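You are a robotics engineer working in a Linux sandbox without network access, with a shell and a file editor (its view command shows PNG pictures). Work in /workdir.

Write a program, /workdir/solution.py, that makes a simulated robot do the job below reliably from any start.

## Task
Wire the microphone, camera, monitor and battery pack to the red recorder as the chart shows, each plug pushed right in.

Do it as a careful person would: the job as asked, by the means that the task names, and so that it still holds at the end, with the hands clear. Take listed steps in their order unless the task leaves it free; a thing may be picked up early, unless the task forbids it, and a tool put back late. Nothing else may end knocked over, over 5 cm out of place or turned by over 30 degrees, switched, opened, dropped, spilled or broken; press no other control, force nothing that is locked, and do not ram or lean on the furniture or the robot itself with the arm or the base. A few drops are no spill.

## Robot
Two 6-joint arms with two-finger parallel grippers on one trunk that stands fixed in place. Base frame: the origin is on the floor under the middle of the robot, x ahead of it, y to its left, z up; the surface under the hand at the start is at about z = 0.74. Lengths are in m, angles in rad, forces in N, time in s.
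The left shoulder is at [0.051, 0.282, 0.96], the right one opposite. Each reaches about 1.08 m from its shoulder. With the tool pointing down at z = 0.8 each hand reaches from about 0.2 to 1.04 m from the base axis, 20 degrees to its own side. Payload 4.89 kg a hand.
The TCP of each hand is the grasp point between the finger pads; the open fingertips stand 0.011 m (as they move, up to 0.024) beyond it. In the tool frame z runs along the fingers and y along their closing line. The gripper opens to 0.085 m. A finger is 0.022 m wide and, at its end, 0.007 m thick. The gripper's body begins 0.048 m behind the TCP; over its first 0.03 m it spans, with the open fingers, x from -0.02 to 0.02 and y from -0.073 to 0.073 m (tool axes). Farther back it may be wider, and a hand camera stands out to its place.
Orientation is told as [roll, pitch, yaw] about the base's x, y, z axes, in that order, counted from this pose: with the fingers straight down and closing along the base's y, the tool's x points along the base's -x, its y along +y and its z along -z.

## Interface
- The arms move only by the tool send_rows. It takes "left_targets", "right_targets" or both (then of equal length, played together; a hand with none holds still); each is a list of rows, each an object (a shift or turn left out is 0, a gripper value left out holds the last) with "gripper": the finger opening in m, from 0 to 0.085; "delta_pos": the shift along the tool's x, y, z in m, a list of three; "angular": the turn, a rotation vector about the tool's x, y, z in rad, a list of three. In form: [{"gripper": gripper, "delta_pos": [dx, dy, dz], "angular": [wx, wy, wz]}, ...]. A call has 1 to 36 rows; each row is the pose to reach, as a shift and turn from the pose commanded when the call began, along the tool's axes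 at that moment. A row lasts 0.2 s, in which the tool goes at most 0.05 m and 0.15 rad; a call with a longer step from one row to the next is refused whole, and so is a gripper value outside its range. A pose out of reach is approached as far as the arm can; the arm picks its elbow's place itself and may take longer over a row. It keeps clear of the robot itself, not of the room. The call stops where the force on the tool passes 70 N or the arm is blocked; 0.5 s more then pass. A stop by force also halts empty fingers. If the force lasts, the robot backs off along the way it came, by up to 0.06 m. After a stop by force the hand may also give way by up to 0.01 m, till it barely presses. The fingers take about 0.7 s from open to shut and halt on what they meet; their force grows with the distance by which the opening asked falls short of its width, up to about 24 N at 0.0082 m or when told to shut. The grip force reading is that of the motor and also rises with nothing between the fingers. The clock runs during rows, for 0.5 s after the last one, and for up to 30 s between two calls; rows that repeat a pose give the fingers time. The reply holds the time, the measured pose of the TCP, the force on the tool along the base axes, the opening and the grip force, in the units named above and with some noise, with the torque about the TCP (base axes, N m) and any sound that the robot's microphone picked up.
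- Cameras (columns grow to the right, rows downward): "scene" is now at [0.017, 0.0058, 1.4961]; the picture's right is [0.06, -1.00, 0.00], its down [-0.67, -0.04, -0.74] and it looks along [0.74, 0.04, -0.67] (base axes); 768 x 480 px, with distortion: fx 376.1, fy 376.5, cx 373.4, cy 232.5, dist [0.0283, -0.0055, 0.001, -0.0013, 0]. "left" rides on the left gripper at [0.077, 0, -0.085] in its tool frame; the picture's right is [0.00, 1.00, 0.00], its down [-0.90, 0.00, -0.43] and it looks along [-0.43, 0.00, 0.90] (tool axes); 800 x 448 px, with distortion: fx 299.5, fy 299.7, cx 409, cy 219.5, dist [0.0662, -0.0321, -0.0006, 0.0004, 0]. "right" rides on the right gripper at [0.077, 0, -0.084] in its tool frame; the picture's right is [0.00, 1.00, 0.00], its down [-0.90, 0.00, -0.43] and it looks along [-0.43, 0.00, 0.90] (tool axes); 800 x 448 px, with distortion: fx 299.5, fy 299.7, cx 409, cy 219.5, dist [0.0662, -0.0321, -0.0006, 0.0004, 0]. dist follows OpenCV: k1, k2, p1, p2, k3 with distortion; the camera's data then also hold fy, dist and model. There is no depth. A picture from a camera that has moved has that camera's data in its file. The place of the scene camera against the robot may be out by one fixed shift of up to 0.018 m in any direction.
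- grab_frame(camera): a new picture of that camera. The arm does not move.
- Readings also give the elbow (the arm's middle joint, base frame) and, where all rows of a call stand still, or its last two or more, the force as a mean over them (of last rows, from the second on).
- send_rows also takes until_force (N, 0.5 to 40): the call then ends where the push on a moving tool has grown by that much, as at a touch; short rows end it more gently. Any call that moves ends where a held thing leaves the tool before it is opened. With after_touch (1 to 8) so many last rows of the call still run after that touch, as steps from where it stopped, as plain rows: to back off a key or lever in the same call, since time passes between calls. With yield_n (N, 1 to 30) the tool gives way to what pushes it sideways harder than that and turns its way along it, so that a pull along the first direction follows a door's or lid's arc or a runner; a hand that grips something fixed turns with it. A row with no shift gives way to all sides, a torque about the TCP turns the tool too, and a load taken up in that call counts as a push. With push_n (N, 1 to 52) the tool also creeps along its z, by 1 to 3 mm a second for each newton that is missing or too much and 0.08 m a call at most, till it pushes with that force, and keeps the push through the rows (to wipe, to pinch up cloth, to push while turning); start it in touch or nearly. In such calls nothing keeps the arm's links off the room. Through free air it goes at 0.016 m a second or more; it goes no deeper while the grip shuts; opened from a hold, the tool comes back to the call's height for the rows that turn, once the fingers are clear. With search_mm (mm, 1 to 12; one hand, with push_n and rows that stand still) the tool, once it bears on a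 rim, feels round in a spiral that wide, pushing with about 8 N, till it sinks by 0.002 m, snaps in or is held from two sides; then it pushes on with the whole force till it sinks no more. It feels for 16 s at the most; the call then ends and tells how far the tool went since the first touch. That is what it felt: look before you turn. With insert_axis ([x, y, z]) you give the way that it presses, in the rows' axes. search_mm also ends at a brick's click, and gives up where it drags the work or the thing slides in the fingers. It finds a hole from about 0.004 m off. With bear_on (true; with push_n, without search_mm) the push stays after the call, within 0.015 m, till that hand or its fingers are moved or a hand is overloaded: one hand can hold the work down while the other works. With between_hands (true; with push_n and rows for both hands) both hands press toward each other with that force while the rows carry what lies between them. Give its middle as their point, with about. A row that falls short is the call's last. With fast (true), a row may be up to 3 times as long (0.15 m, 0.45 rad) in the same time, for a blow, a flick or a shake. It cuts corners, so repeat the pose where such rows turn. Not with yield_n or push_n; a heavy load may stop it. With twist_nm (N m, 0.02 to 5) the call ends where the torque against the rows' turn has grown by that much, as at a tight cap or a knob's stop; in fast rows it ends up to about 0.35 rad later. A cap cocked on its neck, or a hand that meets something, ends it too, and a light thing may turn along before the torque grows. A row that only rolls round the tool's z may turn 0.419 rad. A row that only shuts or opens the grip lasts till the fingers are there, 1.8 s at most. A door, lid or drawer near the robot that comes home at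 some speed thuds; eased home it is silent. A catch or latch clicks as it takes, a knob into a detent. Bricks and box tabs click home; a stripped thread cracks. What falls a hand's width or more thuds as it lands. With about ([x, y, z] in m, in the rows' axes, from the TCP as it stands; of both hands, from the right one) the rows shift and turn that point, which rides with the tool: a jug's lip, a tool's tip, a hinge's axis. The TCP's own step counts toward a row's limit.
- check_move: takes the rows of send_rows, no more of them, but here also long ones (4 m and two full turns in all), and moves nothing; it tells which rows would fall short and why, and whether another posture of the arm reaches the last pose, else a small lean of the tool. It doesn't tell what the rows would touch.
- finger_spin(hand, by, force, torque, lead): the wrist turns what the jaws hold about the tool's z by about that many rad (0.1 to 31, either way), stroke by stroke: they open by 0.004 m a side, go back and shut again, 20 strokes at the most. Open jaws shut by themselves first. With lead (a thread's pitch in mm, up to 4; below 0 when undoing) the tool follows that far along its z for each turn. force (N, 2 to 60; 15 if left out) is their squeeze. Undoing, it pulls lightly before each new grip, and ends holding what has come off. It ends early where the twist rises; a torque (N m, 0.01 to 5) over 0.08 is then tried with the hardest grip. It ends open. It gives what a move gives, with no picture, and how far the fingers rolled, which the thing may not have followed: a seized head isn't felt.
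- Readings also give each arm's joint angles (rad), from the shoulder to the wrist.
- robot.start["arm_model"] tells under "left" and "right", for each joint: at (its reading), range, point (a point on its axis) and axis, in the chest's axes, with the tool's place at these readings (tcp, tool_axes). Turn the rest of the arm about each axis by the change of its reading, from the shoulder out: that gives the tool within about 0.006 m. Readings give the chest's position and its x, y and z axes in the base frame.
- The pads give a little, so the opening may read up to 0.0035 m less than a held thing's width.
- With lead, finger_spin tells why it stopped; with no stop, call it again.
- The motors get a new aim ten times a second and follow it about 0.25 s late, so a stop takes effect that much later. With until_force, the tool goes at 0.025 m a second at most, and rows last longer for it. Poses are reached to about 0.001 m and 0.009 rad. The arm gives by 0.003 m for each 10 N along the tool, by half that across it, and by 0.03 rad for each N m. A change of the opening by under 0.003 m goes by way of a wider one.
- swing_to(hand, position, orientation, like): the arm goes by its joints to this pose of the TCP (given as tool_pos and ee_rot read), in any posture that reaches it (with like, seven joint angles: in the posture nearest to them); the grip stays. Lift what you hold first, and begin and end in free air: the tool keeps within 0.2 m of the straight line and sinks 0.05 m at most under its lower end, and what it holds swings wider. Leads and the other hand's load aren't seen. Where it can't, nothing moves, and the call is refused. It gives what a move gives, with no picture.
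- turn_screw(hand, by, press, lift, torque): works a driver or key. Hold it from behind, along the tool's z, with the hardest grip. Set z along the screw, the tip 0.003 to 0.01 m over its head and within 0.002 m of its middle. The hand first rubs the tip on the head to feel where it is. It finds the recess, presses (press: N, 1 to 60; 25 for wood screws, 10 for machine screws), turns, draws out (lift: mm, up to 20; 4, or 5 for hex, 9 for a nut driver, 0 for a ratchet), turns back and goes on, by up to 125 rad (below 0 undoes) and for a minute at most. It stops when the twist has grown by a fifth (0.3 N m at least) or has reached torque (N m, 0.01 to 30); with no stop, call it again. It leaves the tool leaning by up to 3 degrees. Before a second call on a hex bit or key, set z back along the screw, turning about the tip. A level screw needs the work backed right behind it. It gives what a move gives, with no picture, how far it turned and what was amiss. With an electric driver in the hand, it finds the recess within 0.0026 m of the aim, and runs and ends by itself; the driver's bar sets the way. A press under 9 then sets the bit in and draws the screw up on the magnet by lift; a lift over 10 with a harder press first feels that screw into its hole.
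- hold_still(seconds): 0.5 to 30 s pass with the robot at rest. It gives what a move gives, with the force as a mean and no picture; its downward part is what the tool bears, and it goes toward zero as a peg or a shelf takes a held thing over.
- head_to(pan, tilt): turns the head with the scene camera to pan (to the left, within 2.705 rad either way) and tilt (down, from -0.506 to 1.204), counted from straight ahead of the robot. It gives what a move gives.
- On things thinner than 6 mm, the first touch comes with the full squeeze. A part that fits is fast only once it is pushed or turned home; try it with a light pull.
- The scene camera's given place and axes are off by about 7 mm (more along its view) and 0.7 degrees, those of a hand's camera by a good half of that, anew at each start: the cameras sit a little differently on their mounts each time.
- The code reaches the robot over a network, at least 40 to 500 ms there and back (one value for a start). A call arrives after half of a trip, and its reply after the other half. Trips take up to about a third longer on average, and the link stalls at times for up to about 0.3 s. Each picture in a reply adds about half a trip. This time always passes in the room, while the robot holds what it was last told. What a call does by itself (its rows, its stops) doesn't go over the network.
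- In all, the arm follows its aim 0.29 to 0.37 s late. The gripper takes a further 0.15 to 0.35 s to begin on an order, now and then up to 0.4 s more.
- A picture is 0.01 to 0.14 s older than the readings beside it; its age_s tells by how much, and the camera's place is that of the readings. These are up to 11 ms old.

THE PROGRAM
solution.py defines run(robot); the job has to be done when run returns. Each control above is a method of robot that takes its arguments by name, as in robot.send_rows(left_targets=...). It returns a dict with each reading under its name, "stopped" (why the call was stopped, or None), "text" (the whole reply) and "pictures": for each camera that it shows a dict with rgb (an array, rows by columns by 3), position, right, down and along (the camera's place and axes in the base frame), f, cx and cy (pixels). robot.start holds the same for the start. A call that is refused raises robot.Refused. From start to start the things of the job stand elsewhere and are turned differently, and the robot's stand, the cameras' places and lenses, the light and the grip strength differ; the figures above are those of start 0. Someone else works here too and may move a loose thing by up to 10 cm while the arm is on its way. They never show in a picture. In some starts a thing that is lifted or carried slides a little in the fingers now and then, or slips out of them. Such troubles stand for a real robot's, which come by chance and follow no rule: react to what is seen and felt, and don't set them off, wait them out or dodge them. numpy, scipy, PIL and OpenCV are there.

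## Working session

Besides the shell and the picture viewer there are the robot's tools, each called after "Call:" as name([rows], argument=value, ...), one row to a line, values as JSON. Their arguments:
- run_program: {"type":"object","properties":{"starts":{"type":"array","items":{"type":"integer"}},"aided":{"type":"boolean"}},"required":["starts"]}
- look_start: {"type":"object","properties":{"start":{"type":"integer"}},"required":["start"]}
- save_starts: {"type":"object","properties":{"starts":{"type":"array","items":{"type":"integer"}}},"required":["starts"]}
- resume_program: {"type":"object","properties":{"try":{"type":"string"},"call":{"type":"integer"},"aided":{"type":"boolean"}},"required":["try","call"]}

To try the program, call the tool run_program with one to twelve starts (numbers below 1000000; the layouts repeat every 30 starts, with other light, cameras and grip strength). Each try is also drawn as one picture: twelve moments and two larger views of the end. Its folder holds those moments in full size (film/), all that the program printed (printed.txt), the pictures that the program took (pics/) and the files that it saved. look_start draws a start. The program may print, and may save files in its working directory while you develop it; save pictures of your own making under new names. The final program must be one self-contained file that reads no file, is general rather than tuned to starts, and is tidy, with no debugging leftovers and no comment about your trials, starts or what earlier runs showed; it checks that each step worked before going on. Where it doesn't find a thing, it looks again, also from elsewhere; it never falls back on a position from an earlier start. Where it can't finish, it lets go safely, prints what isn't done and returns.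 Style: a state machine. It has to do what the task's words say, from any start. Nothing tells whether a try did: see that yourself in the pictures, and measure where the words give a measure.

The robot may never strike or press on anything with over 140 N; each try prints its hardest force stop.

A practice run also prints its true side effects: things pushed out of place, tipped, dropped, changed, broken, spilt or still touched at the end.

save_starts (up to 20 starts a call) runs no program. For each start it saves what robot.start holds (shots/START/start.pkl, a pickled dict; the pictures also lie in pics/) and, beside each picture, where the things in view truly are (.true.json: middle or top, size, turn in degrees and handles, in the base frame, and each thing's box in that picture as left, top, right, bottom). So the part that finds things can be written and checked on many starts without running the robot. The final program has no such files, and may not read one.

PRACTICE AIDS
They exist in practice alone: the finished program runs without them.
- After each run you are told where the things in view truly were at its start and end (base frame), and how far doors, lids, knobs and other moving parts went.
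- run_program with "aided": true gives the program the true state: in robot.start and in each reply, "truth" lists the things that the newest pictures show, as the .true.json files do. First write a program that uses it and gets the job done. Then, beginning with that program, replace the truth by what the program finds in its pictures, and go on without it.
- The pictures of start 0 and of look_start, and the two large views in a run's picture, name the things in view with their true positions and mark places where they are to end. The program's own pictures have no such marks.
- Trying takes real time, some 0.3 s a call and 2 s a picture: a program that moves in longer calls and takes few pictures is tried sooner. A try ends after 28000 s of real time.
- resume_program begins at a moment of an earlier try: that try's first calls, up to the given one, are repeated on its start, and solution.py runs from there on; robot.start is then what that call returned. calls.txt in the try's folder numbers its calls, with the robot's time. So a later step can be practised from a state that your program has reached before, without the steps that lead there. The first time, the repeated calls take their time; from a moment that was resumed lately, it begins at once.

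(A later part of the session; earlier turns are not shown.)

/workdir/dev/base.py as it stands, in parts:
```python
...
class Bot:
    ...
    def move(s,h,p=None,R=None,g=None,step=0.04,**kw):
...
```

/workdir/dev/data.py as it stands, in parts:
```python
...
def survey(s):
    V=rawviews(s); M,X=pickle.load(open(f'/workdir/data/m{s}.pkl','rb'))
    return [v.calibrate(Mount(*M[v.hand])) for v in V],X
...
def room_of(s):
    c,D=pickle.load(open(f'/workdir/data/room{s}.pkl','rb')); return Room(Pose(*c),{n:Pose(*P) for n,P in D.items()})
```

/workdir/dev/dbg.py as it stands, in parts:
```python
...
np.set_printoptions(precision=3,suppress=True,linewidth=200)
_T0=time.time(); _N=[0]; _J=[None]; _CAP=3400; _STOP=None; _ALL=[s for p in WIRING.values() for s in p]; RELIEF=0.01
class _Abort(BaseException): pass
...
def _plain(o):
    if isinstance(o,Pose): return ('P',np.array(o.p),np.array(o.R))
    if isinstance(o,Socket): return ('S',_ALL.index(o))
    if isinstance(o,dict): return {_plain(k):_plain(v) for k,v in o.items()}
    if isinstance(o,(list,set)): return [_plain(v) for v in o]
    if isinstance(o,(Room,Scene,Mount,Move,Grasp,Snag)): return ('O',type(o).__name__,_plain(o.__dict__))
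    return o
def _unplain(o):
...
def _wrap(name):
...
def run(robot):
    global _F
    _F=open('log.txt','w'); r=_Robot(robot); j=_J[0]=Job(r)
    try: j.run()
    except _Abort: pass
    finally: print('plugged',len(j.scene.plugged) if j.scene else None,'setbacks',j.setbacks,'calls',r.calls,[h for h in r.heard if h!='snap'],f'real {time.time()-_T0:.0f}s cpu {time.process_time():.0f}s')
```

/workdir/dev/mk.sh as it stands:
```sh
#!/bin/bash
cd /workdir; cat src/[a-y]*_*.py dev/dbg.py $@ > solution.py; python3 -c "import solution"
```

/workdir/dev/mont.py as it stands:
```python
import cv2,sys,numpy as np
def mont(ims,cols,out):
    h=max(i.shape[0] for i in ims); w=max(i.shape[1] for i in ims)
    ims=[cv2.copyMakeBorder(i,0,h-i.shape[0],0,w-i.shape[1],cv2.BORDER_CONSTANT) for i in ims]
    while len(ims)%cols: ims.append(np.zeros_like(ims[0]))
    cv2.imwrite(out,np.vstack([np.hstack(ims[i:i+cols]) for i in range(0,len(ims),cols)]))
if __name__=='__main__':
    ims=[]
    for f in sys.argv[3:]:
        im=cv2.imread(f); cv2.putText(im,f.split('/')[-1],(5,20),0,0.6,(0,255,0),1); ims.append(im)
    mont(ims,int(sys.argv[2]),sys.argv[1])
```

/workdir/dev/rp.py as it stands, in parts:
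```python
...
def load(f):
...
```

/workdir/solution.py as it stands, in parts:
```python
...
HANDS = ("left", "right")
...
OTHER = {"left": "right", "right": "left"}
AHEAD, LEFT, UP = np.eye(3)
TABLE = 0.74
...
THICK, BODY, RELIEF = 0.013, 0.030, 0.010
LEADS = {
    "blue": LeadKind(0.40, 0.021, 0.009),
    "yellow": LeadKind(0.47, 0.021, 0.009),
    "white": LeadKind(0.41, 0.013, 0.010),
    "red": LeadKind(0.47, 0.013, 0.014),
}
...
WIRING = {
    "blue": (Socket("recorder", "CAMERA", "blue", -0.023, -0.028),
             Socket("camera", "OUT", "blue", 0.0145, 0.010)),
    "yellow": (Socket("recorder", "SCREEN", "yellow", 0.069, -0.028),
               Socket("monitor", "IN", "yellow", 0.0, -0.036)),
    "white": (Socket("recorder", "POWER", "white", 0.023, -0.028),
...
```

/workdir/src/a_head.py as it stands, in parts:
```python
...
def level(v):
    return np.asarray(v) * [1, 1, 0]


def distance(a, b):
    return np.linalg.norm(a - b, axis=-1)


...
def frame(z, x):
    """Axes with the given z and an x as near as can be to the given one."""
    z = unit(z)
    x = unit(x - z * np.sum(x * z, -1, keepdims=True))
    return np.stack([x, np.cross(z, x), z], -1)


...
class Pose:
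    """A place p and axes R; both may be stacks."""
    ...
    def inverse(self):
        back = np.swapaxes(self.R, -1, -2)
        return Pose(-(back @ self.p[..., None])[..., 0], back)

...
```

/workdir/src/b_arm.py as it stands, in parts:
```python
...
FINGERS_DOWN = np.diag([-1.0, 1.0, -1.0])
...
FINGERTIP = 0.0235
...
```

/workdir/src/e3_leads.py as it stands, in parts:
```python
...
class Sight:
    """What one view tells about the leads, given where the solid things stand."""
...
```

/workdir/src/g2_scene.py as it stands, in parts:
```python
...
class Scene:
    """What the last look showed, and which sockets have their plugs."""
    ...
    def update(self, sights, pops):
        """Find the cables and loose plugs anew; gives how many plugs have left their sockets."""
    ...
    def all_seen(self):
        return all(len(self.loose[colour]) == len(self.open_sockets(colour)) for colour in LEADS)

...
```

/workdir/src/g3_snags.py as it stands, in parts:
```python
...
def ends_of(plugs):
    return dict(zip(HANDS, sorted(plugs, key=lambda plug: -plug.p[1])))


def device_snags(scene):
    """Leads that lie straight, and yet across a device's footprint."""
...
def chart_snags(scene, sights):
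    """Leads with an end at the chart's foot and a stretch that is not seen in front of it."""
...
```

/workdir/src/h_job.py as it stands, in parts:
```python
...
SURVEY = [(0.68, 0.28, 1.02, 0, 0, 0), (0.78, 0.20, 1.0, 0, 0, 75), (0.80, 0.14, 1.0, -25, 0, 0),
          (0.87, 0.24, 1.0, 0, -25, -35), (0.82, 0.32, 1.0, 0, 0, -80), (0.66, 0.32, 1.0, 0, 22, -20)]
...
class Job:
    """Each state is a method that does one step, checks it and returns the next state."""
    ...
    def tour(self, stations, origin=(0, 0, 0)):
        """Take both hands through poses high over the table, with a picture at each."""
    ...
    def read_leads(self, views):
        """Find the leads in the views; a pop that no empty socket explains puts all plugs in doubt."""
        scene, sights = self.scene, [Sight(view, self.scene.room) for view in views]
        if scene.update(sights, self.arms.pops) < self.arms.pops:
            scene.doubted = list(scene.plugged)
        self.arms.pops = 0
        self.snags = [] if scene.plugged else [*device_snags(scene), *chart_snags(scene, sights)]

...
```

```bash
cd /workdir; cat src/d_view.py src/e1_devices.py src/e2_room.py
```

```text
# --------------------------------------------------------------------- pictures

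# Outline of one finger in tool axes: its distance from the middle, as a share of
# half the opening plus a constant, and its place along the tool.
FINGER_OUTLINE = np.array([(1, -0.0005, 0.026), (1, 0.0090, 0.026), (1, 0.0160, 0.012),
                           (1, 0.0200, -0.016), (0.7, 0.045, -0.030), (0, 0.085, -0.068),
                           (0, 0.0, -0.068), (0, 0.0, -0.048), (1, -0.0005, -0.030)])


def blur(image, sigma):
    return cv2.GaussianBlur(image, (0, 0), sigma)


def ramp(value, low, high):
    return np.clip((value - low) / (high - low), 0, 1)


def tint(rgb, colour):
    """A measure that is higher on a thing of this colour than round it, by about 1."""
    r, g, b = cv2.split(rgb)
    if colour == "red":
        return (r - g - np.abs(g - b)) / (r + 25) / 0.27
    if colour == "blue":
        return (b - np.maximum(r, g)) / (b + 25) / 0.22
    if colour == "yellow":
        return (g - b - np.abs(r - g)) / (g + 60) / 0.22
    return np.log(np.minimum(np.minimum(r, g), b) + 10) / 0.2


def lay(image, homography, shape, interpolation):
    """An image's values on a grid, and each cell's depth before the camera."""
    a, b, c = np.float32(homography[2])
    i, j = (np.arange(n, dtype=np.float32) for n in shape)
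    return (cv2.warpPerspective(image, homography, shape, flags=interpolation | cv2.WARP_INVERSE_MAP),
            a * i + (b * j + c)[:, None])


class View:
    """A hand camera's picture, undistorted, with the robot's own parts masked."""

    def __init__(self, hand, picture, tool, opening, arms):
        self.hand, self.tool, self.opening, self.arms = hand, tool, opening, arms
        self.K = np.array([[picture["f"], 0, picture["cx"] - 0.5],
                           [0, picture["fy"], picture["cy"] - 0.5], [0, 0, 1]])
        self.size = picture["rgb"].shape[1::-1]
        maps = cv2.initUndistortRectifyMap(self.K, np.array(picture["dist"], float), None, self.K,
                                           self.size, cv2.CV_32FC1)
        self.raw = cv2.remap(np.asarray(picture["rgb"], np.uint8), *maps, cv2.INTER_CUBIC)
        self.inside = ((np.minimum(*maps) > 2) & (maps[0] < self.size[0] - 3)
                       & (maps[1] < self.size[1] - 3))
        axes = np.column_stack([picture["right"], picture["down"], picture["along"]])
        self.nominal = self.camera = Pose(np.array(picture["position"], float), axes)
        self.rgb = np.float32(self.raw)
        self.mask_robot()

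    def calibrate(self, mount):
        self.camera, self.rgb = mount.corrected(self), self.raw / np.float32(mount.balance)
        self.mask_robot()
        return self

    def project(self, points):
        q = self.camera.local(points) @ self.K.T
        return q[..., :2] / np.maximum(q[..., 2:], 1e-3), q[..., 2]

    def rays(self, step):
        """Unit directions through the middles of blocks of step by step pixels."""
        u, v = np.meshgrid(*(np.arange(0, n, step) + (step - 1) / 2 for n in self.size))
        return unit(np.dstack([u, v, np.ones_like(u)]) @ (self.camera.R @ np.linalg.inv(self.K)).T)

    def mask_robot(self):
        offsets, radii = self.arms[:, :3] - self.camera.p, self.arms[:, 3] + 0.006
        reach = np.sqrt(np.maximum(np.sum(offsets ** 2, 1) - radii ** 2, 1e-4))
        hit = (self.rays(8) @ offsets.T > reach).any(-1).astype(np.uint8)
        hit = cv2.resize(hit, self.size, interpolation=cv2.INTER_NEAREST)
        share, constant, z = FINGER_OUTLINE.T
        for side, x in itertools.product((-1, 1), (-0.011, 0, 0.011)):
            outline = np.column_stack([x + 0 * z, side * (share * self.opening / 2 + constant), z])
            cv2.fillPoly(hit, [np.int32(self.project(self.tool.points(outline))[0].round())], 1)
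        self.clear = self.inside & (hit == 0)

    def table_colour(self):
        rays = self.rays(4)
        spots = self.camera.p + rays * (TABLE - self.camera.p[2]) / np.minimum(rays[..., 2:], -1e-3)
        near = np.linalg.norm(spots - [0.85, -0.03, TABLE], axis=-1) < 0.3
        colours = self.raw[::4, ::4][near & self.clear[::4, ::4]].astype(float)
        colours = colours[(colours.min(1) > 0.6 * colours.max(1)) & (colours.max(1) < 250)]
        return colours[colours.sum(1) > np.median(colours.sum(1))]

    def homography(self, plane, pitch):
        """The matrix that takes a grid in a plane's x and y to pixels, times their depth."""
        return self.K @ self.camera.R.T @ np.column_stack([pitch * plane.R[:, :2],
                                                           plane.p - self.camera.p])

    def on_plane(self, image, plane, pitch, shape):
        """The image laid on a grid in a plane, and how well each cell is seen."""
        homography = self.homography(plane, pitch)
        laid, depth = lay(image, homography, shape, cv2.INTER_LINEAR)
        seen, _ = lay(np.float32(self.clear), homography, shape, cv2.INTER_LINEAR)
        height = max(plane.local(self.camera.p)[2], 1e-6)
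        blurring = np.maximum(depth, 1e-3) ** 3 / height / (self.K[0, 0] * 0.001) ** 2
        return laid, np.float32((seen > 0.99) * (depth > 0.02) / (0.5 + blurring) ** 2)


# ------------------------------------------------------------------ calibration

@dataclass
class Mount:
    """How a hand's camera really sits, and its colour cast."""
    shift: np.ndarray
    twist: np.ndarray
    offset: np.ndarray
    balance: np.ndarray = field(default_factory=lambda: np.ones(3))

    def corrected(self, view):
        return Pose(view.nominal.p + view.tool.R @ self.shift + self.offset,
                    view.nominal.R @ Rotation.from_rotvec(self.twist).as_matrix())


class Matches:
    """Features that were recognised in two views."""

    def __init__(self, views):
        self.views = views
        sift = cv2.SIFT_create(1500, contrastThreshold=0.02, enable_precise_upscale=True)
        rays, looks = [], []
        for view in views:
            grey = cv2.createCLAHE(2.0, (8, 4)).apply(cv2.cvtColor(view.raw, cv2.COLOR_RGB2GRAY))
            points, look = sift.detectAndCompute(grey, view.clear.astype(np.uint8))
            rays.append(np.array([(*point.pt, 1) for point in points]) @ np.linalg.inv(view.K).T)
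            looks.append(np.sqrt(look / look.sum(1, keepdims=True)))
        found = [(i, j, rays[i][best.queryIdx], rays[j][best.trainIdx])
                 for i, j in itertools.combinations(range(len(views)), 2)
                 for best, second in cv2.BFMatcher().knnMatch(looks[i], looks[j], k=2)
                 if best.distance < 0.75 * second.distance]
        self.i, self.j, self.a, self.b = (np.array(column) for column in zip(*found))

    def intersect(self, cameras):
        """Each feature's place, and by how many pixels its two rays miss each other."""
        first, second = cameras[self.i], cameras[self.j]
        a, b = (first.R @ self.a[..., None])[..., 0], (second.R @ self.b[..., None])[..., 0]
        base, normal = second.p - first.p, np.cross(a, b)
        slopes = np.hstack([(np.cross(b, base)[:, None] @ first.R)[:, 0, :2],
                            (np.cross(base, a)[:, None] @ second.R)[:, 0, :2]])
        miss = self.views[0].K[0, 0] * np.sum(normal * base, 1) / np.linalg.norm(slopes, axis=1)
        depth = np.sum(np.cross(base, b) * normal, 1) / np.sum(normal ** 2, 1)
        places = first.p + depth[:, None] * a
        return np.where((depth > 0.15)[:, None], places, np.nan), miss


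def find_mounts(views):
    """Calibrate both cameras so that the views agree; also gives the features' places."""
    matches = Matches(views)
    spread = np.repeat([0.005, 0.01, 0.005, 0.01, 0.002], 3)

    def mounts(x):
        return {"left": Mount(x[0:3], x[3:6], -x[12:] / 2),
                "right": Mount(x[6:9], x[9:12], x[12:] / 2)}

    def intersect(x):
        return matches.intersect(stack([mounts(x)[view.hand].corrected(view) for view in views]))

    x = np.zeros(15)
    for tolerance in (12, 3, 1.2):
        places, miss = intersect(x)
        good = (np.abs(miss) < tolerance) & (places[:, 2] > -0.2) & (places[:, 2] < TABLE + 0.23)
        if good.sum() < 80:
            raise Trouble("the survey pictures have too little in common")
        x = least_squares(lambda x: np.r_[intersect(x)[1][good], 0.3 * x / spread], x,
                          loss="soft_l1", f_scale=0.3, x_scale=spread).x
    result = mounts(x)
    for hand, mount in result.items():
        colours = np.concatenate([view.table_colour() for view in views if view.hand == hand])
        mount.balance = np.median(colours / colours.mean(1, keepdims=True), 0)
    places, miss = intersect(x)
    return result, places[good & (np.abs(miss) < 0.7)]


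# ---------------------------------------------------------- finding the devices

# Each face as patches (u0, u1, v0, v1 in mm, shade): first its outline, then its
# labels and other marks.  The sockets are added from the wiring.
PATCHES = {
    "recorder": [(-100, 100, -52, 52, 0), (-44, 44, 16, 41, -0.8), (-39, 40, 25, 32, 0.3),
                 (-78, -60, -9, -2, 0.7), (-40, -5, -8.5, -2.5, 0.7), (8, 39, -8.5, -2.5, 0.7),
                 (52, 87, -8.5, -2.5, 0.7)],
    "camera": [(-45, 44.5, -11, 52, 0), (5, 23, 28.5, 35.5, 0.9), (-35, -25, 32, 42, 0.3)],
    "battery": [(-40, 40, -52, 52, 0), (-9, 9, -7, 0, 0.7), (-20, 20, 26, 34, 0.7)],
    "microphone": [(-42, 42, -55, 55, 0), (-9, 9, -17, -10, 0.9)],
    "monitor": [(-62, 62, -55, 25, 0), (-5, 5, -17, -9, 0.9)],
}
PAINT = {"recorder": "red", "battery": "blue"}
DEVICE_FIT = 0.18


def face_features(logs, pitch):
    """Small light and dark marks, and the direction of edges, in layers of log colour."""
    grey = sum(logs) / len(logs)
    sharp = max(0.0008 / pitch, 0.5)
    marks = np.tanh((blur(grey, sharp) - blur(grey, 0.005 / pitch)) / 0.2)
    xx = yy = xy = 0
    for layer in logs:
        gx, gy = (cv2.Sobel(blur(layer, sharp), -1, *d, scale=0.001 / pitch / 8)
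                  for d in ((1, 0), (0, 1)))
        xx, yy, xy = xx + gx * gx, yy + gy * gy, xy + gx * gy
    strength = xx + yy + len(logs) * 0.04 ** 2
    return [marks, (xx - yy) / strength, 2 * xy / strength]


def face_drawing(name, pitch, cells):
    """A device's face on a grid round its middle, and how far inside it each cell lies."""
    patches = list(PATCHES[name])
    for socket in SOCKETS:
        if socket.device == name:
            u, v = 1000 * socket.u, 1000 * socket.v
            a, b = {"red": (1.7, 1.7), "white": (2.7, 2.7)}.get(socket.colour, (2.3, 6.8))
            patches += [(u - a - 1.5, u + a + 1.5, v - b - 1.5, v + b + 1.5, 0.4),
                        (u - a, u + a, v - b, v + b, -0.8)]
    v, u = 1000 * pitch * (np.indices((2 * cells + 1,) * 2) - cells)
    depths = [np.min([u - u0, u1 - u, v - v0, v1 - v], 0) for u0, u1, v0, v1, _ in patches]
    shade = np.full(u.shape, 0.7)
    for depth, patch in zip(depths, patches):
        shade += (patch[-1] - shade) * ramp(depth, -600 * pitch, 600 * pitch)
    return np.float32(np.dstack([shade, depths[0]]))


def face_pattern(drawing, angle, pitch):
    """The features and the paint that a face shows when it is turned by an angle."""
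    size = drawing.shape[:2]
    matrix = cv2.getRotationMatrix2D((size[0] // 2,) * 2, -np.degrees(angle), 1)
    shade, depth = cv2.split(cv2.warpAffine(drawing, matrix, size, flags=cv2.INTER_CUBIC,
                                            borderMode=cv2.BORDER_REPLICATE))
    marks, *edges = face_features([shade], pitch)
    pattern = np.float32([2 * marks * ramp(depth, 6, 10), *edges, 0.1 * (depth > 0)])
    return pattern / np.sum(pattern ** 2)


def match_device(views, name, guess, reach, turns, pitch):
    """The best pose within a reach (u, v) of a guess, and how well it fits, from 0 to about 1."""
    cells = int((np.abs(PATCHES[name][0]).max() * 0.00115 + 0.025) / pitch)
    steps = np.int32(np.array(reach) / pitch)
    shape = [fft.next_fast_len(int(2 * (n + cells) + 1), real=True) for n in steps]
    plane = guess @ Pose(np.r_[-pitch * (steps + cells), FACE[name]], np.eye(3))
    total, weights = 0, 1e-3
    for view in views:
        laid, weight = view.on_plane(view.rgb, plane, pitch, shape)
        weight = cv2.erode(weight, np.ones((int(0.004 / pitch) * 2 + 1,) * 2))
        if weight.any():
            paint = (ramp(tint(laid, PAINT[name]), 0.3, 1.2) if name in PAINT
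                     else ramp(-laid[..., 1], -110, -70))
            features = np.float32([*face_features(cv2.split(np.log(laid + 8)), pitch), paint])
            total, weights = total + weight * features, weights + weight
    if not np.ndim(total):
        return guess, 0.0
    seen, drawing, scores = fft.rfft2(total / weights), face_drawing(name, pitch, cells), []
    for angle in turns:
        pattern = fft.rfft2(face_pattern(drawing, angle, pitch), shape[::-1])
        match = fft.irfft2(np.sum(seen * pattern.conj(), 0), shape[::-1])
        scores.append(match[:2 * steps[1] + 1, :2 * steps[0] + 1])
    k, j, i = peak(np.array(scores))
    step = Pose(np.r_[pitch * ([i, j] - steps), 0], turn(UP, np.interp(k, range(len(turns)), turns)))
    return guess @ step, float(np.max(scores))


def peak(scores):
    """Where an array is highest, to a fraction of a cell."""
    best = np.array(np.unravel_index(np.argmax(scores), scores.shape))
    place = best.astype(float)
    for axis, step in enumerate(np.eye(scores.ndim, dtype=int)):
        if 0 < best[axis] < scores.shape[axis] - 1:
            a, b, c = (scores[tuple(best + k * step)] for k in (-1, 0, 1))
            place[axis] += (c - a) / (2 * (2 * b - a - c) + 1e-12)
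    return place


def find_device(views, name, guess, reach):
    """Search coarsely within a reach (u, v) of a guess, then settle the pose finely."""
    pose, _ = match_device(views, name, guess, reach, np.linspace(-0.9, 0.9, 37), 0.002)
    return match_device(views, name, pose, (0.005, 0.005), np.linspace(-0.06, 0.06, 9), 0.0006)


def locate(views, name, guess, reach):
    pose, fit = find_device(views, name, guess, reach)
    if fit < DEVICE_FIT:
        raise Trouble(f"the {name} was not found")
    return pose


# ------------------------------------------------------- the chart and the room

def find_chart(views, features, recorder):
    """The middle of the chart's foot, from the print on its leaning face."""
    offset = features - recorder.p
    x, y, z = features[(offset[:, 2] > 0.04) & (offset[:, 0] > 0.15)
                       & (np.abs(offset[:, 1]) < 0.26)].T
    if len(x) < 30:
        raise Trouble("the chart was not seen")
    foot = x - (z - TABLE) * np.tan(CHART_LEAN)
    middle, slope = least_squares(lambda c: c[0] + c[1] * y - foot, [np.median(foot), 0],
                                  loss="cauchy", f_scale=0.002).x
    chart = on_table(middle, 0, -np.pi / 2 - np.arctan(slope))
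    # Its light edges give its place sideways.
    strip = chart_panel(chart) @ Pose(np.array([-0.4, 0.02, 0]), np.eye(3))
    steps, weights = 0, 1e-3
    for view in views:
        laid, weight = view.on_plane(tint(view.rgb, "white"), strip, 0.001, (800, 60))
        weight = np.minimum(weight[:, 6:], weight[:, :-6])
        steps += np.sum(weight * np.tanh(laid[:, 6:] - laid[:, :-6]), 0)
        weights += weight.sum(0)
    steps, width = steps / weights, round(1000 * CHART_WIDTH)
    edge = 0.001 * np.argmax(gaussian_filter(steps[:-width] - steps[width:], 2)) - 0.397
    return chart.shifted(chart.R[:, 0] * (edge + CHART_WIDTH / 2))


@dataclass
class Room:
    """Where the solid things stand."""
    chart: Pose
    devices: dict

    def solids(self):
        """Boxes by name; the walls and the neighbouring work are placed by the chart."""
        bench = on_table(*self.chart.p[:2], 0)
        boxes = {name: device_boxes(name, pose) for name, pose in self.devices.items()}
        boxes["chart"] = chart_boxes(self.chart)
        boxes["walls"] = [box(bench, (0.19, -1, -1), (1, 1, 1)), box(bench, (-1, -1, -1), (1, -0.565, 1))]
        boxes["neighbours"] = [box(bench, (-0.05, 0.46, 0), (1, 1, 0.27)),
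                               box(bench, (-0.36, 0.46, 0), (1, 1, 0.04))]
        boxes["table"] = [box(bench, (-0.37, -1, -0.1), (1, 1, 0))]
        return boxes

    def boxes(self):
        """All that stands above the table."""
        return [solid for name, solids in self.solids().items() if name != "table" for solid in solids]

    def mouth(self, socket):
        """The middle of a socket's opening, with the device's axes."""
        return self.devices[socket.device] @ Pose(
            np.array([socket.u, socket.v, FACE[socket.device]]), np.eye(3))

    def seated(self, socket, spin=0.0):
        """The pose of a plug that is pushed right into a socket, turned about its own axis."""
        mouth = self.mouth(socket)
        R = frame(-UP, mouth.R[:, 0]) @ turn(UP, spin)
        return Pose(np.broadcast_to(mouth.p + BODY / 2 * UP, R.shape[:-1]), R)
```

```bash
cd /workdir; cat src/e3_leads.py; cat dev/pl.py dev/pl3.py dev/data.py dev/lib.py
```

```text
# ------------------------------------------------------------ finding the leads

# Things against which a lead of a colour cannot be told apart.
CAMOUFLAGE = {"red": ("recorder", "chart", "neighbours"), "blue": ("battery", "chart", "neighbours"),
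              "yellow": ("chart", "neighbours"), "white": ("chart", "neighbours")}
VOXEL = 0.003
PLUG_FIT = {"red": 0.52, "blue": 0.52, "yellow": 0.52, "white": 0.62}


def ray_lengths(origin, rays, solids):
    """How far each ray goes before it meets one of the boxes."""
    lengths = np.full(rays.shape[:-1], 9.0)
    for pose, half in solids:
        start, inverse = pose.local(origin), 1 / (rays @ pose.R + 1e-9)
        middle, spread = -start * inverse, half * np.abs(inverse)
        enter, leave = (middle - spread).max(-1), (middle + spread).min(-1)
        lengths = np.where((enter < leave) & (enter > 0), np.minimum(lengths, enter), lengths)
    return lengths


def surround(view, rays):
    """The white tint that is left where all light things as narrow as a plug are taken away."""
    depth = (view.camera.p[2] - TABLE) / np.maximum(-rays[..., 2], 0.1) * (rays @ view.camera.R[:, 2])
    width = cv2.resize(np.float32(0.02 * view.K[0, 0] / np.maximum(depth, 0.05)), view.size)
    brightest = blur(np.maximum.reduce(cv2.split(view.rgb)), 1.0)
    brightest = around = cv2.morphologyEx(brightest, cv2.MORPH_CLOSE, np.ones((7, 7)))
    for least, size in ((0, 13), (13, 19), (19, 27), (27, 39), (39, 55)):
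        opened = cv2.morphologyEx(brightest, cv2.MORPH_OPEN, np.ones((size, size)))
        around = np.where(width > least, opened, around)
    return tint(cv2.merge([around] * 3), "white")


class Sight:
    """What one view tells about the leads, given where the solid things stand."""

    def __init__(self, view, room):
        def enlarged(image):
            return cv2.resize(cv2.erode(np.float32(image), np.ones((2, 2))), view.size,
                              interpolation=cv2.INTER_NEAREST)

        self.view, rays = view, view.rays(4)
        lengths = {name: ray_lengths(view.camera.p, rays, solids)
                   for name, solids in room.solids().items()}
        free = np.minimum.reduce(list(lengths.values()))
        self.depth = enlarged(free * (rays @ view.camera.R[:, 2]) + 0.01) * view.clear
        self.tints, self.plain, votes = {}, {}, []
        for colour in LEADS:
            backdrop = np.minimum.reduce([lengths[name] for name in CAMOUFLAGE[colour]])
            self.plain[colour] = self.depth * enlarged((backdrop > free) | (free == 9))
            self.tints[colour] = share = tint(view.rgb, colour)
            share = (ramp(share - surround(view, rays), 0.2, 0.75) if colour == "white"
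                     else ramp(share, 0.3, 1.1))
            votes.append(np.uint8((self.plain[colour] > 0) * (1 + 20 * share)))
        # One layer a colour: 0 where the view cannot tell, else from 1 (no) to 21 (yes).
        self.votes = cv2.merge(votes)

    def sample(self, colour, points):
        """A colour's tint at points in space, and whether the view can tell it there."""
        pixels, depth = self.view.project(points)
        pixels = np.float32(pixels).reshape(-1, points.shape[-2], 2)
        values = cv2.remap(self.tints[colour], pixels, None, cv2.INTER_LINEAR)
        free = cv2.remap(self.plain[colour], pixels, None, cv2.INTER_NEAREST)
        return values.reshape(depth.shape), (depth > 0.03) & (depth < free.reshape(depth.shape))


def find_cables(sights, room):
    """For each colour, the places (x, y, z, agreement) where the views agree on a lead."""
    corner, shape, places = room.chart.p + [-0.39, -0.54, 0.002], (180, 335), []
    for layer in range(75):
        plane = Pose(corner + layer * VOXEL * UP, np.eye(3))
        votes, voters = np.zeros((2, *shape[::-1], len(LEADS)), np.uint8)
        for sight in sights:
            homography = sight.view.homography(plane, VOXEL)
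            vote, _ = lay(sight.votes, homography, shape, cv2.INTER_NEAREST)
            free, depth = lay(sight.depth, homography, shape, cv2.INTER_NEAREST)
            vote = cv2.copyTo(vote, np.uint8((depth > 0.03) & (depth < free)))
            votes += vote
            voters += vote > 0
        agreement = (votes - voters) / np.float32(20) / np.maximum(voters, 3)
        j, i, colour = np.nonzero(agreement > 0.5)
        places.append(np.column_stack([plane.p + VOXEL * np.column_stack([i, j, 0 * i]),
                                       agreement[j, i, colour], colour]))
    places = np.concatenate(places)
    places = places[Obstacles(room.boxes()).clearance(places[:, None, :3], 0, table=False) > 0.002]
    return {colour: places[places[:, 4] == k, :4] for k, colour in enumerate(LEADS)}


def outline(kind, plugs, eye):
    """Points on the outlines of plugs as seen from an eye, outward directions, and lengths."""
    view = unit((plugs.inverse() @ Pose(eye, np.eye(3))).p)[:, None, :]
    rounding = 0.004
    body = np.array([THICK / 2 - rounding, kind.width / 2 - rounding, BODY / 2])
    steps = {0: (-1, 1), 1: (-1, 0, 1) if kind.flat else (-1, 1), 2: (-0.84, -0.42, 0, 0.42, 0.84)}
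    edges = [(axis, side, step, 1) for axis in range(3) for side in (-1, 1) for step in steps[axis]]
    edges += [(2, side, step, 0) for side in (-1, 1) for step in (-1.25, -1.55, -1.85)]
    axis, side, step, on_body = np.array(edges).T[..., None]
    along = np.eye(3)[np.int32(axis[:, 0])]
    normal = side * np.cross(view, along)
    share = np.linalg.norm(normal, axis=-1, keepdims=True) + 1e-9
    normal = normal / share
    points = along * step * body + (1 - along) * np.tanh(30 * normal) * body * on_body
    points += normal * [1, 1, 0] * np.where(on_body, rounding, 0.003)
    turned = np.swapaxes(plugs.R, 1, 2)
    return plugs.p[:, None] + points @ turned, normal @ turned, share[..., 0]


def outline_fit(sights, colour, plugs, reach):
    """How well the plugs' outlines show in the views (0 to 1), and in how many views."""
    total = weights = views = 0
    for sight in sights:
        points, normals, lengths = outline(LEADS[colour], plugs, sight.view.camera.p)
        inner, inner_seen = sight.sample(colour, points - reach * normals)
        outer, outer_seen = sight.sample(colour, points + reach * normals)
        seen = lengths * inner_seen * outer_seen / lengths.sum(1, keepdims=True)
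        nearness = 1 / np.linalg.norm(plugs.p - sight.view.camera.p, axis=1)
        total = total + nearness * np.sum(seen * np.tanh(inner - outer), 1)
        weights = weights + nearness * (0.7 * seen.sum(1) + 0.3 * (seen.sum(1) > 0))
        views = views + seen.sum(1)
    return total / (weights + 1), views


def lowest_point(kind, plugs):
    return plugs.p[..., 2] - np.abs(plugs.R[..., 2, :]) @ [THICK / 2, kind.width / 2, BODY / 2]


def improve(score, poses, spread, sizes):
    """The best pose near the given ones, by drawing ever closer round the best so far.

    The spread is in the poses' own axes: three shifts and three turns.
    """
    rng = np.random.default_rng(0)
    for size in sizes:
        best = poses[np.argsort(-score(poses, size))[:8]]
        steps = size * np.array(spread) * rng.standard_normal((160, 6)) * (rng.random((160, 6)) < 0.6)
        steps = Pose(steps[:, :3], Rotation.from_rotvec(steps[:, 3:]).as_matrix())
        poses = stack([best, best[np.arange(160) % len(best.p)] @ steps])
    return poses[np.argmax(score(poses, size))]


def settle_plug(sights, colour, place):
    """Fit a loose plug near a place to the views; it most likely lies flat on the table."""
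    kind = LEADS[colour]

    def score(plugs, size):
        height = lowest_point(kind, plugs) - TABLE
        tilt = np.hypot(plugs.R[:, 2, 2], plugs.R[:, 2, 1] * plugs.R[:, 2, 0])
        doubt = np.tanh(tilt / 0.15) + np.tanh(np.maximum(height, 0) / 0.003)
        return (outline_fit(sights, colour, plugs, 0.0012 + 0.002 * size)[0]
                - (0.08 if colour == "white" else 0.03) * doubt + 30 * np.minimum(height, 0))

    yaw, pitch, roll, slide = combinations(np.radians(range(0, 360, 15)), (-1, -0.5, 0, 0.5, 1),
                                           (0, np.pi / 2)[:1 + kind.flat], (-0.003, 0.003))
    R = turn(UP, yaw) @ turn(LEFT, pitch) @ frame(AHEAD, UP) @ turn(UP, roll)
    raised = Pose(place + slide[:, None] * R[..., 2], R)
    lying = raised[pitch == 0]
    lying = lying.shifted(np.outer(TABLE - lowest_point(kind, lying), UP))
    spread = (0.003, 0.003, 0.003, 0.15, 0.15, 0.3 * kind.flat)
    rough = improve(score, stack([raised, lying]), spread, (1, 0.8, 0.6, 0.5))
    slide, flip = combinations(np.arange(-0.012, 0.0121, 0.002), (0, np.pi))
    either_way = rough @ Pose(np.outer(slide, UP), turn(AHEAD, flip))
    plug = improve(score, either_way, spread, np.geomspace(0.6, 0.1, 9))
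    height = lowest_point(kind, plug) - TABLE
    return plug.shifted(-height * UP) if height < 0.0035 else plug


def find_plugs(sights, colour, places, wanted):
    """The loose plugs of a lead: where it is thickest, and the views show a plug's outline."""
    places, found = places[places[:, 2] < TABLE + 0.13], []
    tree = cKDTree(places[:, :3])
    bulk = np.array([np.sum(places[near, 3] ** 3)
                     for near in tree.query_ball_point(places[:, :3], 0.0095)])
    for _ in range(20):
        if sum(margin > 0.1 for margin, _ in found) >= wanted or bulk.max(initial=0) < 5:
            break
        place = places[np.argmax(bulk), :3]
        near = [sight for sight in sights if sight.sample(colour, place[None])[1][0]]
        plug = settle_plug(near, colour, place)
        (fit,), (count,) = outline_fit(near, colour, stack([plug]), 0.0018)
        margin = fit - PLUG_FIT[colour] - 0.1 * max(2.5 - count, 0)
        rivals = [other for other in found if np.linalg.norm(other[1].p - plug.p) < 0.013]
        if margin > max((other[0] for other in rivals), default=0):
            found = [other for other in found if not any(other is rival for rival in rivals)]
            found.append((margin, plug))
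        if margin > 0.1:
            bulk[tree.query_ball_point(plug.p, 0.022)] = 0
        bulk[tree.query_ball_point(place, 0.016)] = 0
    return [plug for _, plug in sorted(found, key=lambda other: -other[0])[:wanted]]


def confirm_plug(sight, colour, plug):
    """A plug's pose, corrected sideways by a close view, or None if it is not there."""
    sideways, best = unit(np.cross(UP, plug.R[:, 2]) + 1e-6 * LEFT), plug
    for size in (1, 0.3):
        shift, yaw = size * combinations(np.linspace(-0.005, 0.005, 11), np.linspace(-0.12, 0.12, 7))
        plugs = Pose(best.p + np.outer(shift, sideways), turn(UP, yaw) @ best.R)
        best = plugs[np.argmax(outline_fit([sight], colour, plugs, 0.001 + 0.002 * size)[0])]
    (fit,), (seen,) = outline_fit([sight], colour, stack([best]), 0.0018)
    if seen < 0.7:
        return plug
    return best if fit > 0.38 else None


def trace_cable(places, plug):
    """Poses along the cable behind a plug, with z toward the plug."""
    line = list(plug.points([(0, 0, -0.015), (0, 0, -0.03)]))
    for _ in range(6):
        near = places[distance(places, line[-1] + 0.016 * unit(line[-1] - line[-2])) < 0.011]
        if not len(near):
            break
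        x, y, z = near.mean(0)
        line.append(np.array([x, y, z if z > TABLE + 0.01 else TABLE + CABLE / 2]))
    return [Pose(here, frame(before - after, UP)) for before, here, after in zip(line[1:], line[2:], line[3:])]


# offline: snags and a dry run of the plan on the surveyed scenes
exec(open('dev/lib.py').read()); exec(open('dev/data.py').read())
_src=open('/workdir/dev/dbg.py').read(); _ALL=[s for p in WIRING.values() for s in p]; exec(_src[_src.index('def _plain'):_src.index('class _Robot')])
for s in map(int,sys.argv[1:]):
    sc=_unplain(pickle.load(open(f'data/scene{s}.pkl','rb'))[0]); t0=time.process_time(); line=f'{s:2d} '; hist=[]
    for it in range(14):
        if not sc.open_sockets(): break
        try: m=sc.plan(hist)
        except Trouble as e: line+=f'|{e}'; break
        g=m.grasp; rest=[p for p in sc.loose[m.colour] if p is not m.plug]
        if m.socket:
            line+=f'|{m.colour[0]}{m.socket.device[0].upper()} {m.hand[0]} {g.cost:.0f}/{m.cost:.0f} p{np.degrees(np.arccos(g.held.R[2,2])):.0f}'+(f' r{np.degrees(g.roll):.0f}' if g.roll else '')
            sc.plugged[m.socket]=m.spin; sc.guess_lead(m); sc.loose[m.colour]=rest
        else:
            line+=f'|S{m.colour[0]} {m.hand[0]} {g.cost:.0f}/{m.cost:.0f} {"pinch" if g.width==CABLE else ""} {(100*(m.spot.p-m.plug.p))[:2].round()}'; hist.append(m)
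            sc.cables[m.colour]=sc.cables[m.colour][:0]; sc.loose[m.colour]=rest+[m.spot]
    print(line,f'{time.process_time()-t0:.0f}s',flush=True)
exec(open('dev/lib.py').read()); exec(open('dev/rp.py').read())
for s in map(int,sys.argv[1:]):
    sc=_unplain(pickle.load(open(f'data/scene{s}.pkl','rb'))[0])
    for so,p in sc.tasks():
        m=cheapest(sc.plan_wiring(p,so))
        if m:
            g=m.grasp; ob=sc.obstacles(parked_arm(OTHER[m.hand]),m.colour,p); F=np.vstack([finger_balls(g.opening) - [0, 0, back, 0] for back in (0, 0.007, 0.02)]); F=g.tool.points(F[:,:3]),F[:,3]
            c,r,rm=arm_balls(m.hand,stack([g.tool]),body_balls(g.opening))
            print(s,so.colour[0],so.device[:3],m.hand[0],f'{g.cost:.1f}/{m.cost:.1f} p{np.degrees(np.arccos(g.held.R[2,2])):.0f} r{np.degrees(g.roll):.0f} op{g.opening:.3f} fing {1000*ob.clearance(*F,table=False):.1f} {1000*ob.cable_clearance(*F):.1f} body {1000*ob.clearance(c,r)[0]:.0f} {1000*ob.cable_clearance(c,r)[0]:.0f} room {1000*rm[0]:.0f}',p.p.round(3))
        else: print(s,so,None)
        if m: sc.plugged[so]=m.spin; rest=[q for q in sc.loose[m.colour] if q is not p]; sc.guess_lead(m); sc.loose[m.colour]=rest
# after lib.py: survey views of a layout
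import glob,sys; sys.path.insert(0,'/workdir/dev')
from mont import mont
TRUTH=pickle.load(open('/workdir/data/truth.pkl','rb')); exec(open('/workdir/dev/xbase.py').read())
class _R: pass
def mkview(f,hand):
    r,l=pickle.load(open(f,'rb')); ro=_R(); ro.start=l; A=Arms(ro); balls=[]
    for h in HANDS:
        c,rad,_=arm_balls(h,stack([A.pose(h)]),hand_balls(A.opening(h)) if h!=hand else np.zeros((0,4))); balls.append(np.column_stack([c[0],rad]))
    return View(hand,r['pictures'][hand],A.pose(hand),A.opening(hand),np.concatenate(balls))
def rawviews(s):
    d=glob.glob(f'/workdir/runs/01[123]_start{s+30}')[0]
    return [mkview(f'{d}/{h[0].upper()}{i}.pkl',h) for h in HANDS for i in range(6)]
def survey(s):
    V=rawviews(s); M,X=pickle.load(open(f'/workdir/data/m{s}.pkl','rb'))
    return [v.calibrate(Mount(*M[v.hand])) for v in V],X
def bgr(v,g=0.75): return np.ascontiguousarray((255*(v.raw/255.)**g).astype(np.uint8)[...,::-1])
def room_of(s):
    c,D=pickle.load(open(f'/workdir/data/room{s}.pkl','rb')); return Room(Pose(*c),{n:Pose(*P) for n,P in D.items()})
import glob
for _f in sorted(glob.glob('/workdir/src/[a-y]*_*.py')): exec(compile(open(_f).read(),_f,'exec'))
import pickle,time
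np.set_printoptions(precision=3,suppress=True,linewidth=160)
```

```bash
cd /workdir; cat > dev/sn.py <<'E'
# offline: snag detection on the surveys
exec(open('dev/lib.py').read()); exec(open('dev/data.py').read())
_src=open('/workdir/dev/dbg.py').read(); _ALL=[s for p in WIRING.values() for s in p]; exec(_src[_src.index('def _plain'):_src.index('class _Robot')])
for s in map(int,sys.argv[1:]):
    t0=time.process_time(); V,X=survey(s); sc=Scene(room_of(s)); S=[Sight(v,sc.room) for v in V]; sc.update(S,0)
    sn=[*device_snags(sc),*chart_snags(sc,S)]
    pickle.dump(_plain([sc,sn]),open(f'data/snag{s}.pkl','wb'))
    print(s,sc.all_seen(),[(x.colour,x.thing,x.hand,bool(x.far_plug)) for x in sn],f'{time.process_time()-t0:.0f}s',flush=True)
E
(python3 dev/sn.py $(seq 0 14) > /tmp/a.txt 2>&1 &) ; python3 dev/sn.py $(seq 15 29) > /tmp/b.txt 2>&1; sleep 10; cat /tmp/a.txt /tmp/b.txt; cat dev/fake.py | head -50
```

```text
0 True [] 11s
1 True [] 11s
2 True [('red', 'chart', 'right', False)] 9s
3 True [] 11s
4 True [] 12s
5 True [] 9s
6 True [('blue', 'recorder', 'right', False), ('red', 'chart', 'left', True)] 10s
7 True [] 10s
8 True [('blue', 'battery', 'right', False)] 11s
9 True [('red', 'chart', 'left', True)] 10s
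10 True [] 10s
11 True [('red', 'chart', 'left', True)] 10s
12 True [('red', 'chart', 'left', False)] 16s
13 True [('red', 'chart', 'right', False)] 14s
14 True [('red', 'chart', 'right', False)] 10s
15 True [] 11s
16 True [('red', 'chart', 'right', False)] 11s
17 True [('red', 'chart', 'left', True)] 15s
18 True [] 14s
19 True [('red', 'chart', 'left', True)] 10s
20 True [] 10s
21 True [('red', 'chart', 'left', True)] 13s
22 True [] 15s
23 True [('red', 'chart', 'left', True)] 10s
24 True [('red', 'chart', 'left', False)] 14s
25 True [('red', 'chart', 'right', False)] 10s
26 True [('red', 'chart', 'left', True)] 13s
27 True [('red', 'chart', 'right', False)] 11s
28 True [] 13s
29 True [('blue', 'recorder', 'right', False), ('red', 'chart', 'right', False)] 11s
import sys,pickle,numpy as np; sys.path.insert(0,'/workdir')
import solution as S
from scipy.spatial.transform import Rotation as Rot
class Fake:
    class Refused(Exception): pass
    def __init__(s,n): s.start=pickle.load(open(f'/workdir/shots/{n}/start.pkl','rb')); s.cur=dict(s.start); s.t=0
    def send_rows(s,**kw):
        c=dict(s.cur,stopped=None)
        for h in S.HANDS:
            rows=kw.get(h+'_targets')
            if not rows: continue
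            assert len(rows)<=36
            R=Rot.from_euler('xyz',c[h+'_ee_rot']).as_matrix()@S.FINGERS_DOWN; p=np.array(c[h+'_tool_pos']); lp=np.zeros(3); lr=Rot.identity()
            for r in rows:
                dp=np.array(r.get('delta_pos',[0,0,0])); dr=Rot.from_rotvec(r.get('angular',[0,0,0]))
                assert np.linalg.norm(dp-lp)<=0.05 and (lr.inv()*dr).magnitude()<=0.15,(dp,lp,(lr.inv()*dr).magnitude()); lp,lr=dp,dr
                if 'gripper' in r: c[h+'_gripper_width']=max(r['gripper'],0.013)
            c[h+'_tool_pos']=list(p+R@lp); c[h+'_ee_rot']=list(Rot.from_matrix(R@lr.as_matrix()@S.FINGERS_DOWN.T).as_euler('xyz'))
        s.t+=0.2*len(rows or kw.get('left_targets'))+0.9; s.cur=c; return c
    def grab_frame(s,camera): return {"truth":[]}
if __name__=='__main__':
    import os,time; os.makedirs('/tmp/f',exist_ok=True); os.chdir('/tmp/f')
    for n in sys.argv[1:]:
        t=time.time(); r=Fake(int(n)); S.run(r); print('sim',r.t,'cpu',time.time()-t)
```

```bash
cd /workdir; cat > dev/fake.py <<'E'
# smoke test: kinematic fake robot, vision stubbed by the surveyed scene
import sys,os,copy,traceback
exec(open('dev/lib.py').read()); exec(open('dev/dbg.py').read())
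class Fake:
    class Refused(Exception): pass
    def __init__(s,n,fail):
        s.start=pickle.load(open(f'/workdir/shots/{n}/start.pkl','rb')); s.cur={k:v for k,v in s.start.items() if k!='pictures'}; s.t=0; s.fail=fail; s.rng=np.random.default_rng(n)
        s.scene,s.snags=_unplain(pickle.load(open(f'/workdir/data/snag{n}.pkl','rb'))); s.loose={c:list(v) for c,v in s.scene.loose.items()}; s.held={}; s.moved=set()
    def send_rows(s,**kw):
        c=dict(s.cur,stopped=None,heard=None); J=_J[0]
        for h in HANDS:
            rows=kw.get(h+'_targets')
            if not rows: continue
            n=len(rows); assert n<=36
            R=Rotation.from_euler('xyz',c[h+'_ee_rot']).as_matrix()@FINGERS_DOWN; p=np.array(c[h+'_tool_pos']); lp=np.zeros(3); lr=Rotation.identity(); g=None
            for r in rows:
                dp=np.array(r.get('delta_pos',[0,0,0])); dr=Rotation.from_rotvec(r.get('angular',[0,0,0]))
                assert np.linalg.norm(dp-lp)<=0.05 and (lr.inv()*dr).magnitude()<=0.15,(dp,lp,(lr.inv()*dr).magnitude())
                s.t+=max(0.2,np.linalg.norm(dp-lp)/0.025 if 'until_force' in kw else 0); lp,lr=dp,dr
                if 'gripper' in r: g=r['gripper']; assert 0<=g<=0.085
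            T=Pose(p+R@lp,R@lr.as_matrix())
            if 'until_force' in kw and J.snag and J.move and h!=J.move.hand and h not in s.held and c[h+'_gripper_width']<0.001 and kw['until_force']==6: c['stopped']='touch'
            if g is not None:
                if g==0 and h not in s.held and c[h+'_gripper_width']>0.001:
                    near=[(distance(q.p,T.p+FINGERTIP*T.R[:,2]),col,i) for col in LEADS for i,q in enumerate(s.loose[col])]
                    if near and min(near)[0]<0.12 and h in J.held:
                        _,col,i=min(x for x in near if x[1]==J.held[h].colour); s.held[h]=(col,T.inverse()@s.loose[col].pop(i),J.held[h].grasp.width); s.moved.add(col)
                if g>0 and h in s.held and g>s.held[h][2]:
                    col,P,_=s.held.pop(h); P=T@P
                    if not s.__dict__.pop('snapped',0): s.loose[col].append(Pose(np.r_[P.p[:2],TABLE+THICK/2],frame(level(P.R[:,2]),UP)))
                c[h+'_gripper_width']=max(g,s.held[h][2]-0.0005 if h in s.held else 0)
            if 'search_mm' in kw:
                s.t+=8
                if s.rng.random()>s.fail: c['heard']='snap'; s.snapped=1
            c[h+'_tool_pos']=list(T.p); c[h+'_ee_rot']=list(Rotation.from_matrix(T.R@FINGERS_DOWN.T).as_euler('xyz'))
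        s.t+=0.9; c['clock']=s.t; s.cur=c; return c
def _survey(self):
    self.tour(SURVEY); F=self.arms.robot.r
    if not self.scene: self.scene=F.scene
    self.read_leads([]); return self.choose
def _read(self,views):
    F=self.arms.robot.r; sc=self.scene
    for c in LEADS:
        sc.loose[c]=list(F.loose[c])
    self.snags=[x for x in F.snags if x.colour not in F.moved]
    for x in self.snags:
        E=ends_of(sc.loose[x.colour]); x.plug=E[x.hand]
        if x.far_plug: x.far_plug=E[OTHER[x.hand]]
Job.survey=_survey; _survey.__name__='survey'; _wrap('survey'); Job.read_leads=_read; Job.view=lambda s,h: None
Sight=lambda *a: None; confirm_plug=lambda s,c,p: p; locate=lambda v,n,p,r: p; find_device=lambda v,n,p,r:(p,1.0); _truth=lambda *a: []
fail=float(os.environ.get('FAIL',0))
for n in map(int,sys.argv[1:]):
    os.makedirs(f'/tmp/f{n}',exist_ok=True); os.chdir(f'/tmp/f{n}'); os.system('rm -f *.pkl'); _T0=time.time(); _N[0]=0; t=time.process_time(); r=Fake(n,fail); print('---',n,flush=True)
    try: run(r)
    except Exception: traceback.print_exc()
    print('sim',round(r.t),'cpu',round(time.process_time()-t),flush=True)
E
ls shots | head -70 | tr '\n' ' '; (timeout 500 python3 dev/fake.py 0 2 6 > /tmp/a.txt 2>&1 &) ; timeout 500 python3 dev/fake.py 8 9 12 > /tmp/b.txt 2>&1; sleep 10; cat /tmp/a.txt /tmp/b.txt
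```

```text
0 1 10 11 12 13 14 15 16 17 18 19 2 20 21 22 23 24 25 26 27 28 29 3 4 5 6 7 8 9 --- 0
All four leads are wired.
plugged 8 setbacks 1 calls 160 [] real 73s cpu 73s
sim 541 cpu 71
--- 2
All four leads are wired.
plugged 8 setbacks 2 calls 187 [] real 79s cpu 150s
sim 604 cpu 77
--- 6
All four leads are wired.
plugged 8 setbacks 4 calls 254 [] real 92s cpu 239s
sim 786 cpu 89
--- 8
All four leads are wired.
plugged 8 setbacks 5 calls 233 [] real 119s cpu 118s
sim 748 cpu 117
--- 9
All four leads are wired.
plugged 8 setbacks 2 calls 213 [] real 83s cpu 201s
sim 674 cpu 82
--- 12
All four leads are wired.
plugged 8 setbacks 2 calls 186 [] real 78s cpu 277s
sim 596 cpu 76
```

```bash
cd /workdir; grep -E '^==|plan|TROUBLE' /tmp/f6/log.txt | awk '/^==/{printf "%s ", $2} !/^==/{print; }' | cut -c1-220; grep took /tmp/f6/log.txt | awk '{a[$1]+=$5; n[$1]++} END{for(k in a) print k, a[k], n[k]}'; (FAIL=0.7 timeout 550 python3 dev/fake.py 29 3 26 > /tmp/a.txt 2>&1 &) ; timeout 550 python3 dev/fake.py 10 18 24 17 > /tmp/b.txt 2>&1; sleep 10; cat /tmp/a.txt /tmp/b.txt
```

```text
survey choose take_caught    plan right blue ('shift', array([-0.,  0.,  0.]), array([ 0.4, -0.9,  0. ])) cost 1.0/1.0 pitch 80 roll 0 plug [ 686.6 -324.2  746.5] [-0.23 -0.97  0.  ] w 0.021
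hold_thing draw_out lay_down let_go survey choose take_caught    plan left red ('shift', array([-200.,  -60.,   -0.]), array([-0.1,  1. ,  0. ])) cost 1.4/1.4 pitch 90 roll -6 plug [943.7 150.9 746.5] [-0.09  1.   -0.  ]
lead_round hold_thing draw_out lay_down let_go survey choose    plan right blue blue plug in recorder CAMERA cost 1.3/1.9 pitch 45 roll 0 plug [ 686.6 -324.2  746.5] [ 0.45 -0.89  0.  ] w 0.021
take aim insert let_go look choose    plan left blue blue plug in camera OUT cost 4.6/10.7 pitch 55 roll 0 plug [781.9 111.3 747. ] [0.22 0.98 0.03] w 0.021
take aim insert let_go look choose    plan left yellow ('shift', array([-100., -120.,    0.]), array([-0.6,  0.8,  0. ])) cost 1.8/26.3 pitch 80 roll 0 plug [890.2 141.3 746.5] [0.02 1.   0.  ] w 0.021
take lay_down let_go look choose    plan right yellow yellow plug in recorder SCREEN cost 4.4/9.5 pitch 35 roll -7 plug [790.2  21.3 746.5] [-0.62  0.78 -0.  ] w 0.021
take aim insert let_go look choose    plan left white white plug in recorder POWER cost 2.2/3.9 pitch 55 roll 0 plug [844.4 152.2 746.5] [ 0.01  1.   -0.  ] w 0.013
take aim insert let_go look choose    plan right white white plug in battery OUT cost 0.1/0.8 pitch 45 roll 0 plug [ 861.3 -304.1  746.5] [ 0.08 -1.    0.  ] w 0.013
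take aim insert let_go look choose    plan right yellow yellow plug in monitor IN cost 0.2/7.9 pitch 45 roll 0 plug [ 890.2 -374.9  746.7] [ 0.   -1.    0.01] w 0.021
take aim insert let_go look choose    plan left red red plug in microphone OUT cost 1.9/11.0 pitch 45 roll 0 plug [744.1  90.9 746.5] [-0.09  1.    0.  ] w 0.013
take aim insert let_go look choose    plan right red ('shift', array([-40.,   0.,   0.]), array([ 0., -1.,  0.])) cost 0.5/16.1 pitch 80 roll 0 plug [ 914.8 -309.8  746.5] [-0.63 -0.78  0.  ] w 0.013
take lay_down let_go look choose    plan right red red plug in recorder MIC cost 0.2/2.8 pitch 45 roll 0 plug [ 874.8 -309.8  746.5] [ 0.01 -1.    0.  ] w 0.013
take aim insert let_go look choose finish 
insert 0 8
lead_round 6 1
survey 0 3
finish 3 1
let_go 12 12
draw_out 9 2
choose 6 13
hold_thing 3 2
lay_down 6 4
take_caught 11 2
take 22 10
aim 9 8
look 0 10
--- 29
[6] insert: the blue plug in recorder CAMERA did not go in
[8] insert: the blue plug in recorder CAMERA did not go in
All four leads are wired.
plugged 8 setbacks 6 calls 311 [] real 136s cpu 135s
sim 1059 cpu 134
--- 3
[4] insert: the blue plug in camera OUT did not go in
[8] insert: the yellow plug in recorder SCREEN did not go in
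[14] insert: the white plug in battery OUT did not go in
All four leads are wired.
plugged 8 setbacks 3 calls 225 [] real 97s cpu 230s
sim 861 cpu 95
--- 26
--- 10
All four leads are wired.
plugged 8 setbacks 3 calls 177 [] real 105s cpu 103s
sim 575 cpu 101
--- 18
All four leads are wired.
plugged 8 setbacks 1 calls 153 [] real 74s cpu 175s
sim 511 cpu 73
--- 24
All four leads are wired.
plugged 8 setbacks 2 calls 191 [] real 74s cpu 247s
sim 628 cpu 72
--- 17
All four leads are wired.
plugged 8 setbacks 4 calls 239 [] real 110s cpu 355s
sim 751 cpu 108
```

```bash
cd /workdir; cat /tmp/a.txt | tail -5; sed -i 's/_CAP=3400/_CAP=3600/' dev/dbg.py; dev/mk.sh
```

```text
[10] insert: the yellow plug in recorder SCREEN did not go in
[16] insert: the white plug in recorder POWER did not go in
All four leads are wired.
plugged 8 setbacks 9 calls 341 [] real 146s cpu 374s
sim 1150 cpu 144
```

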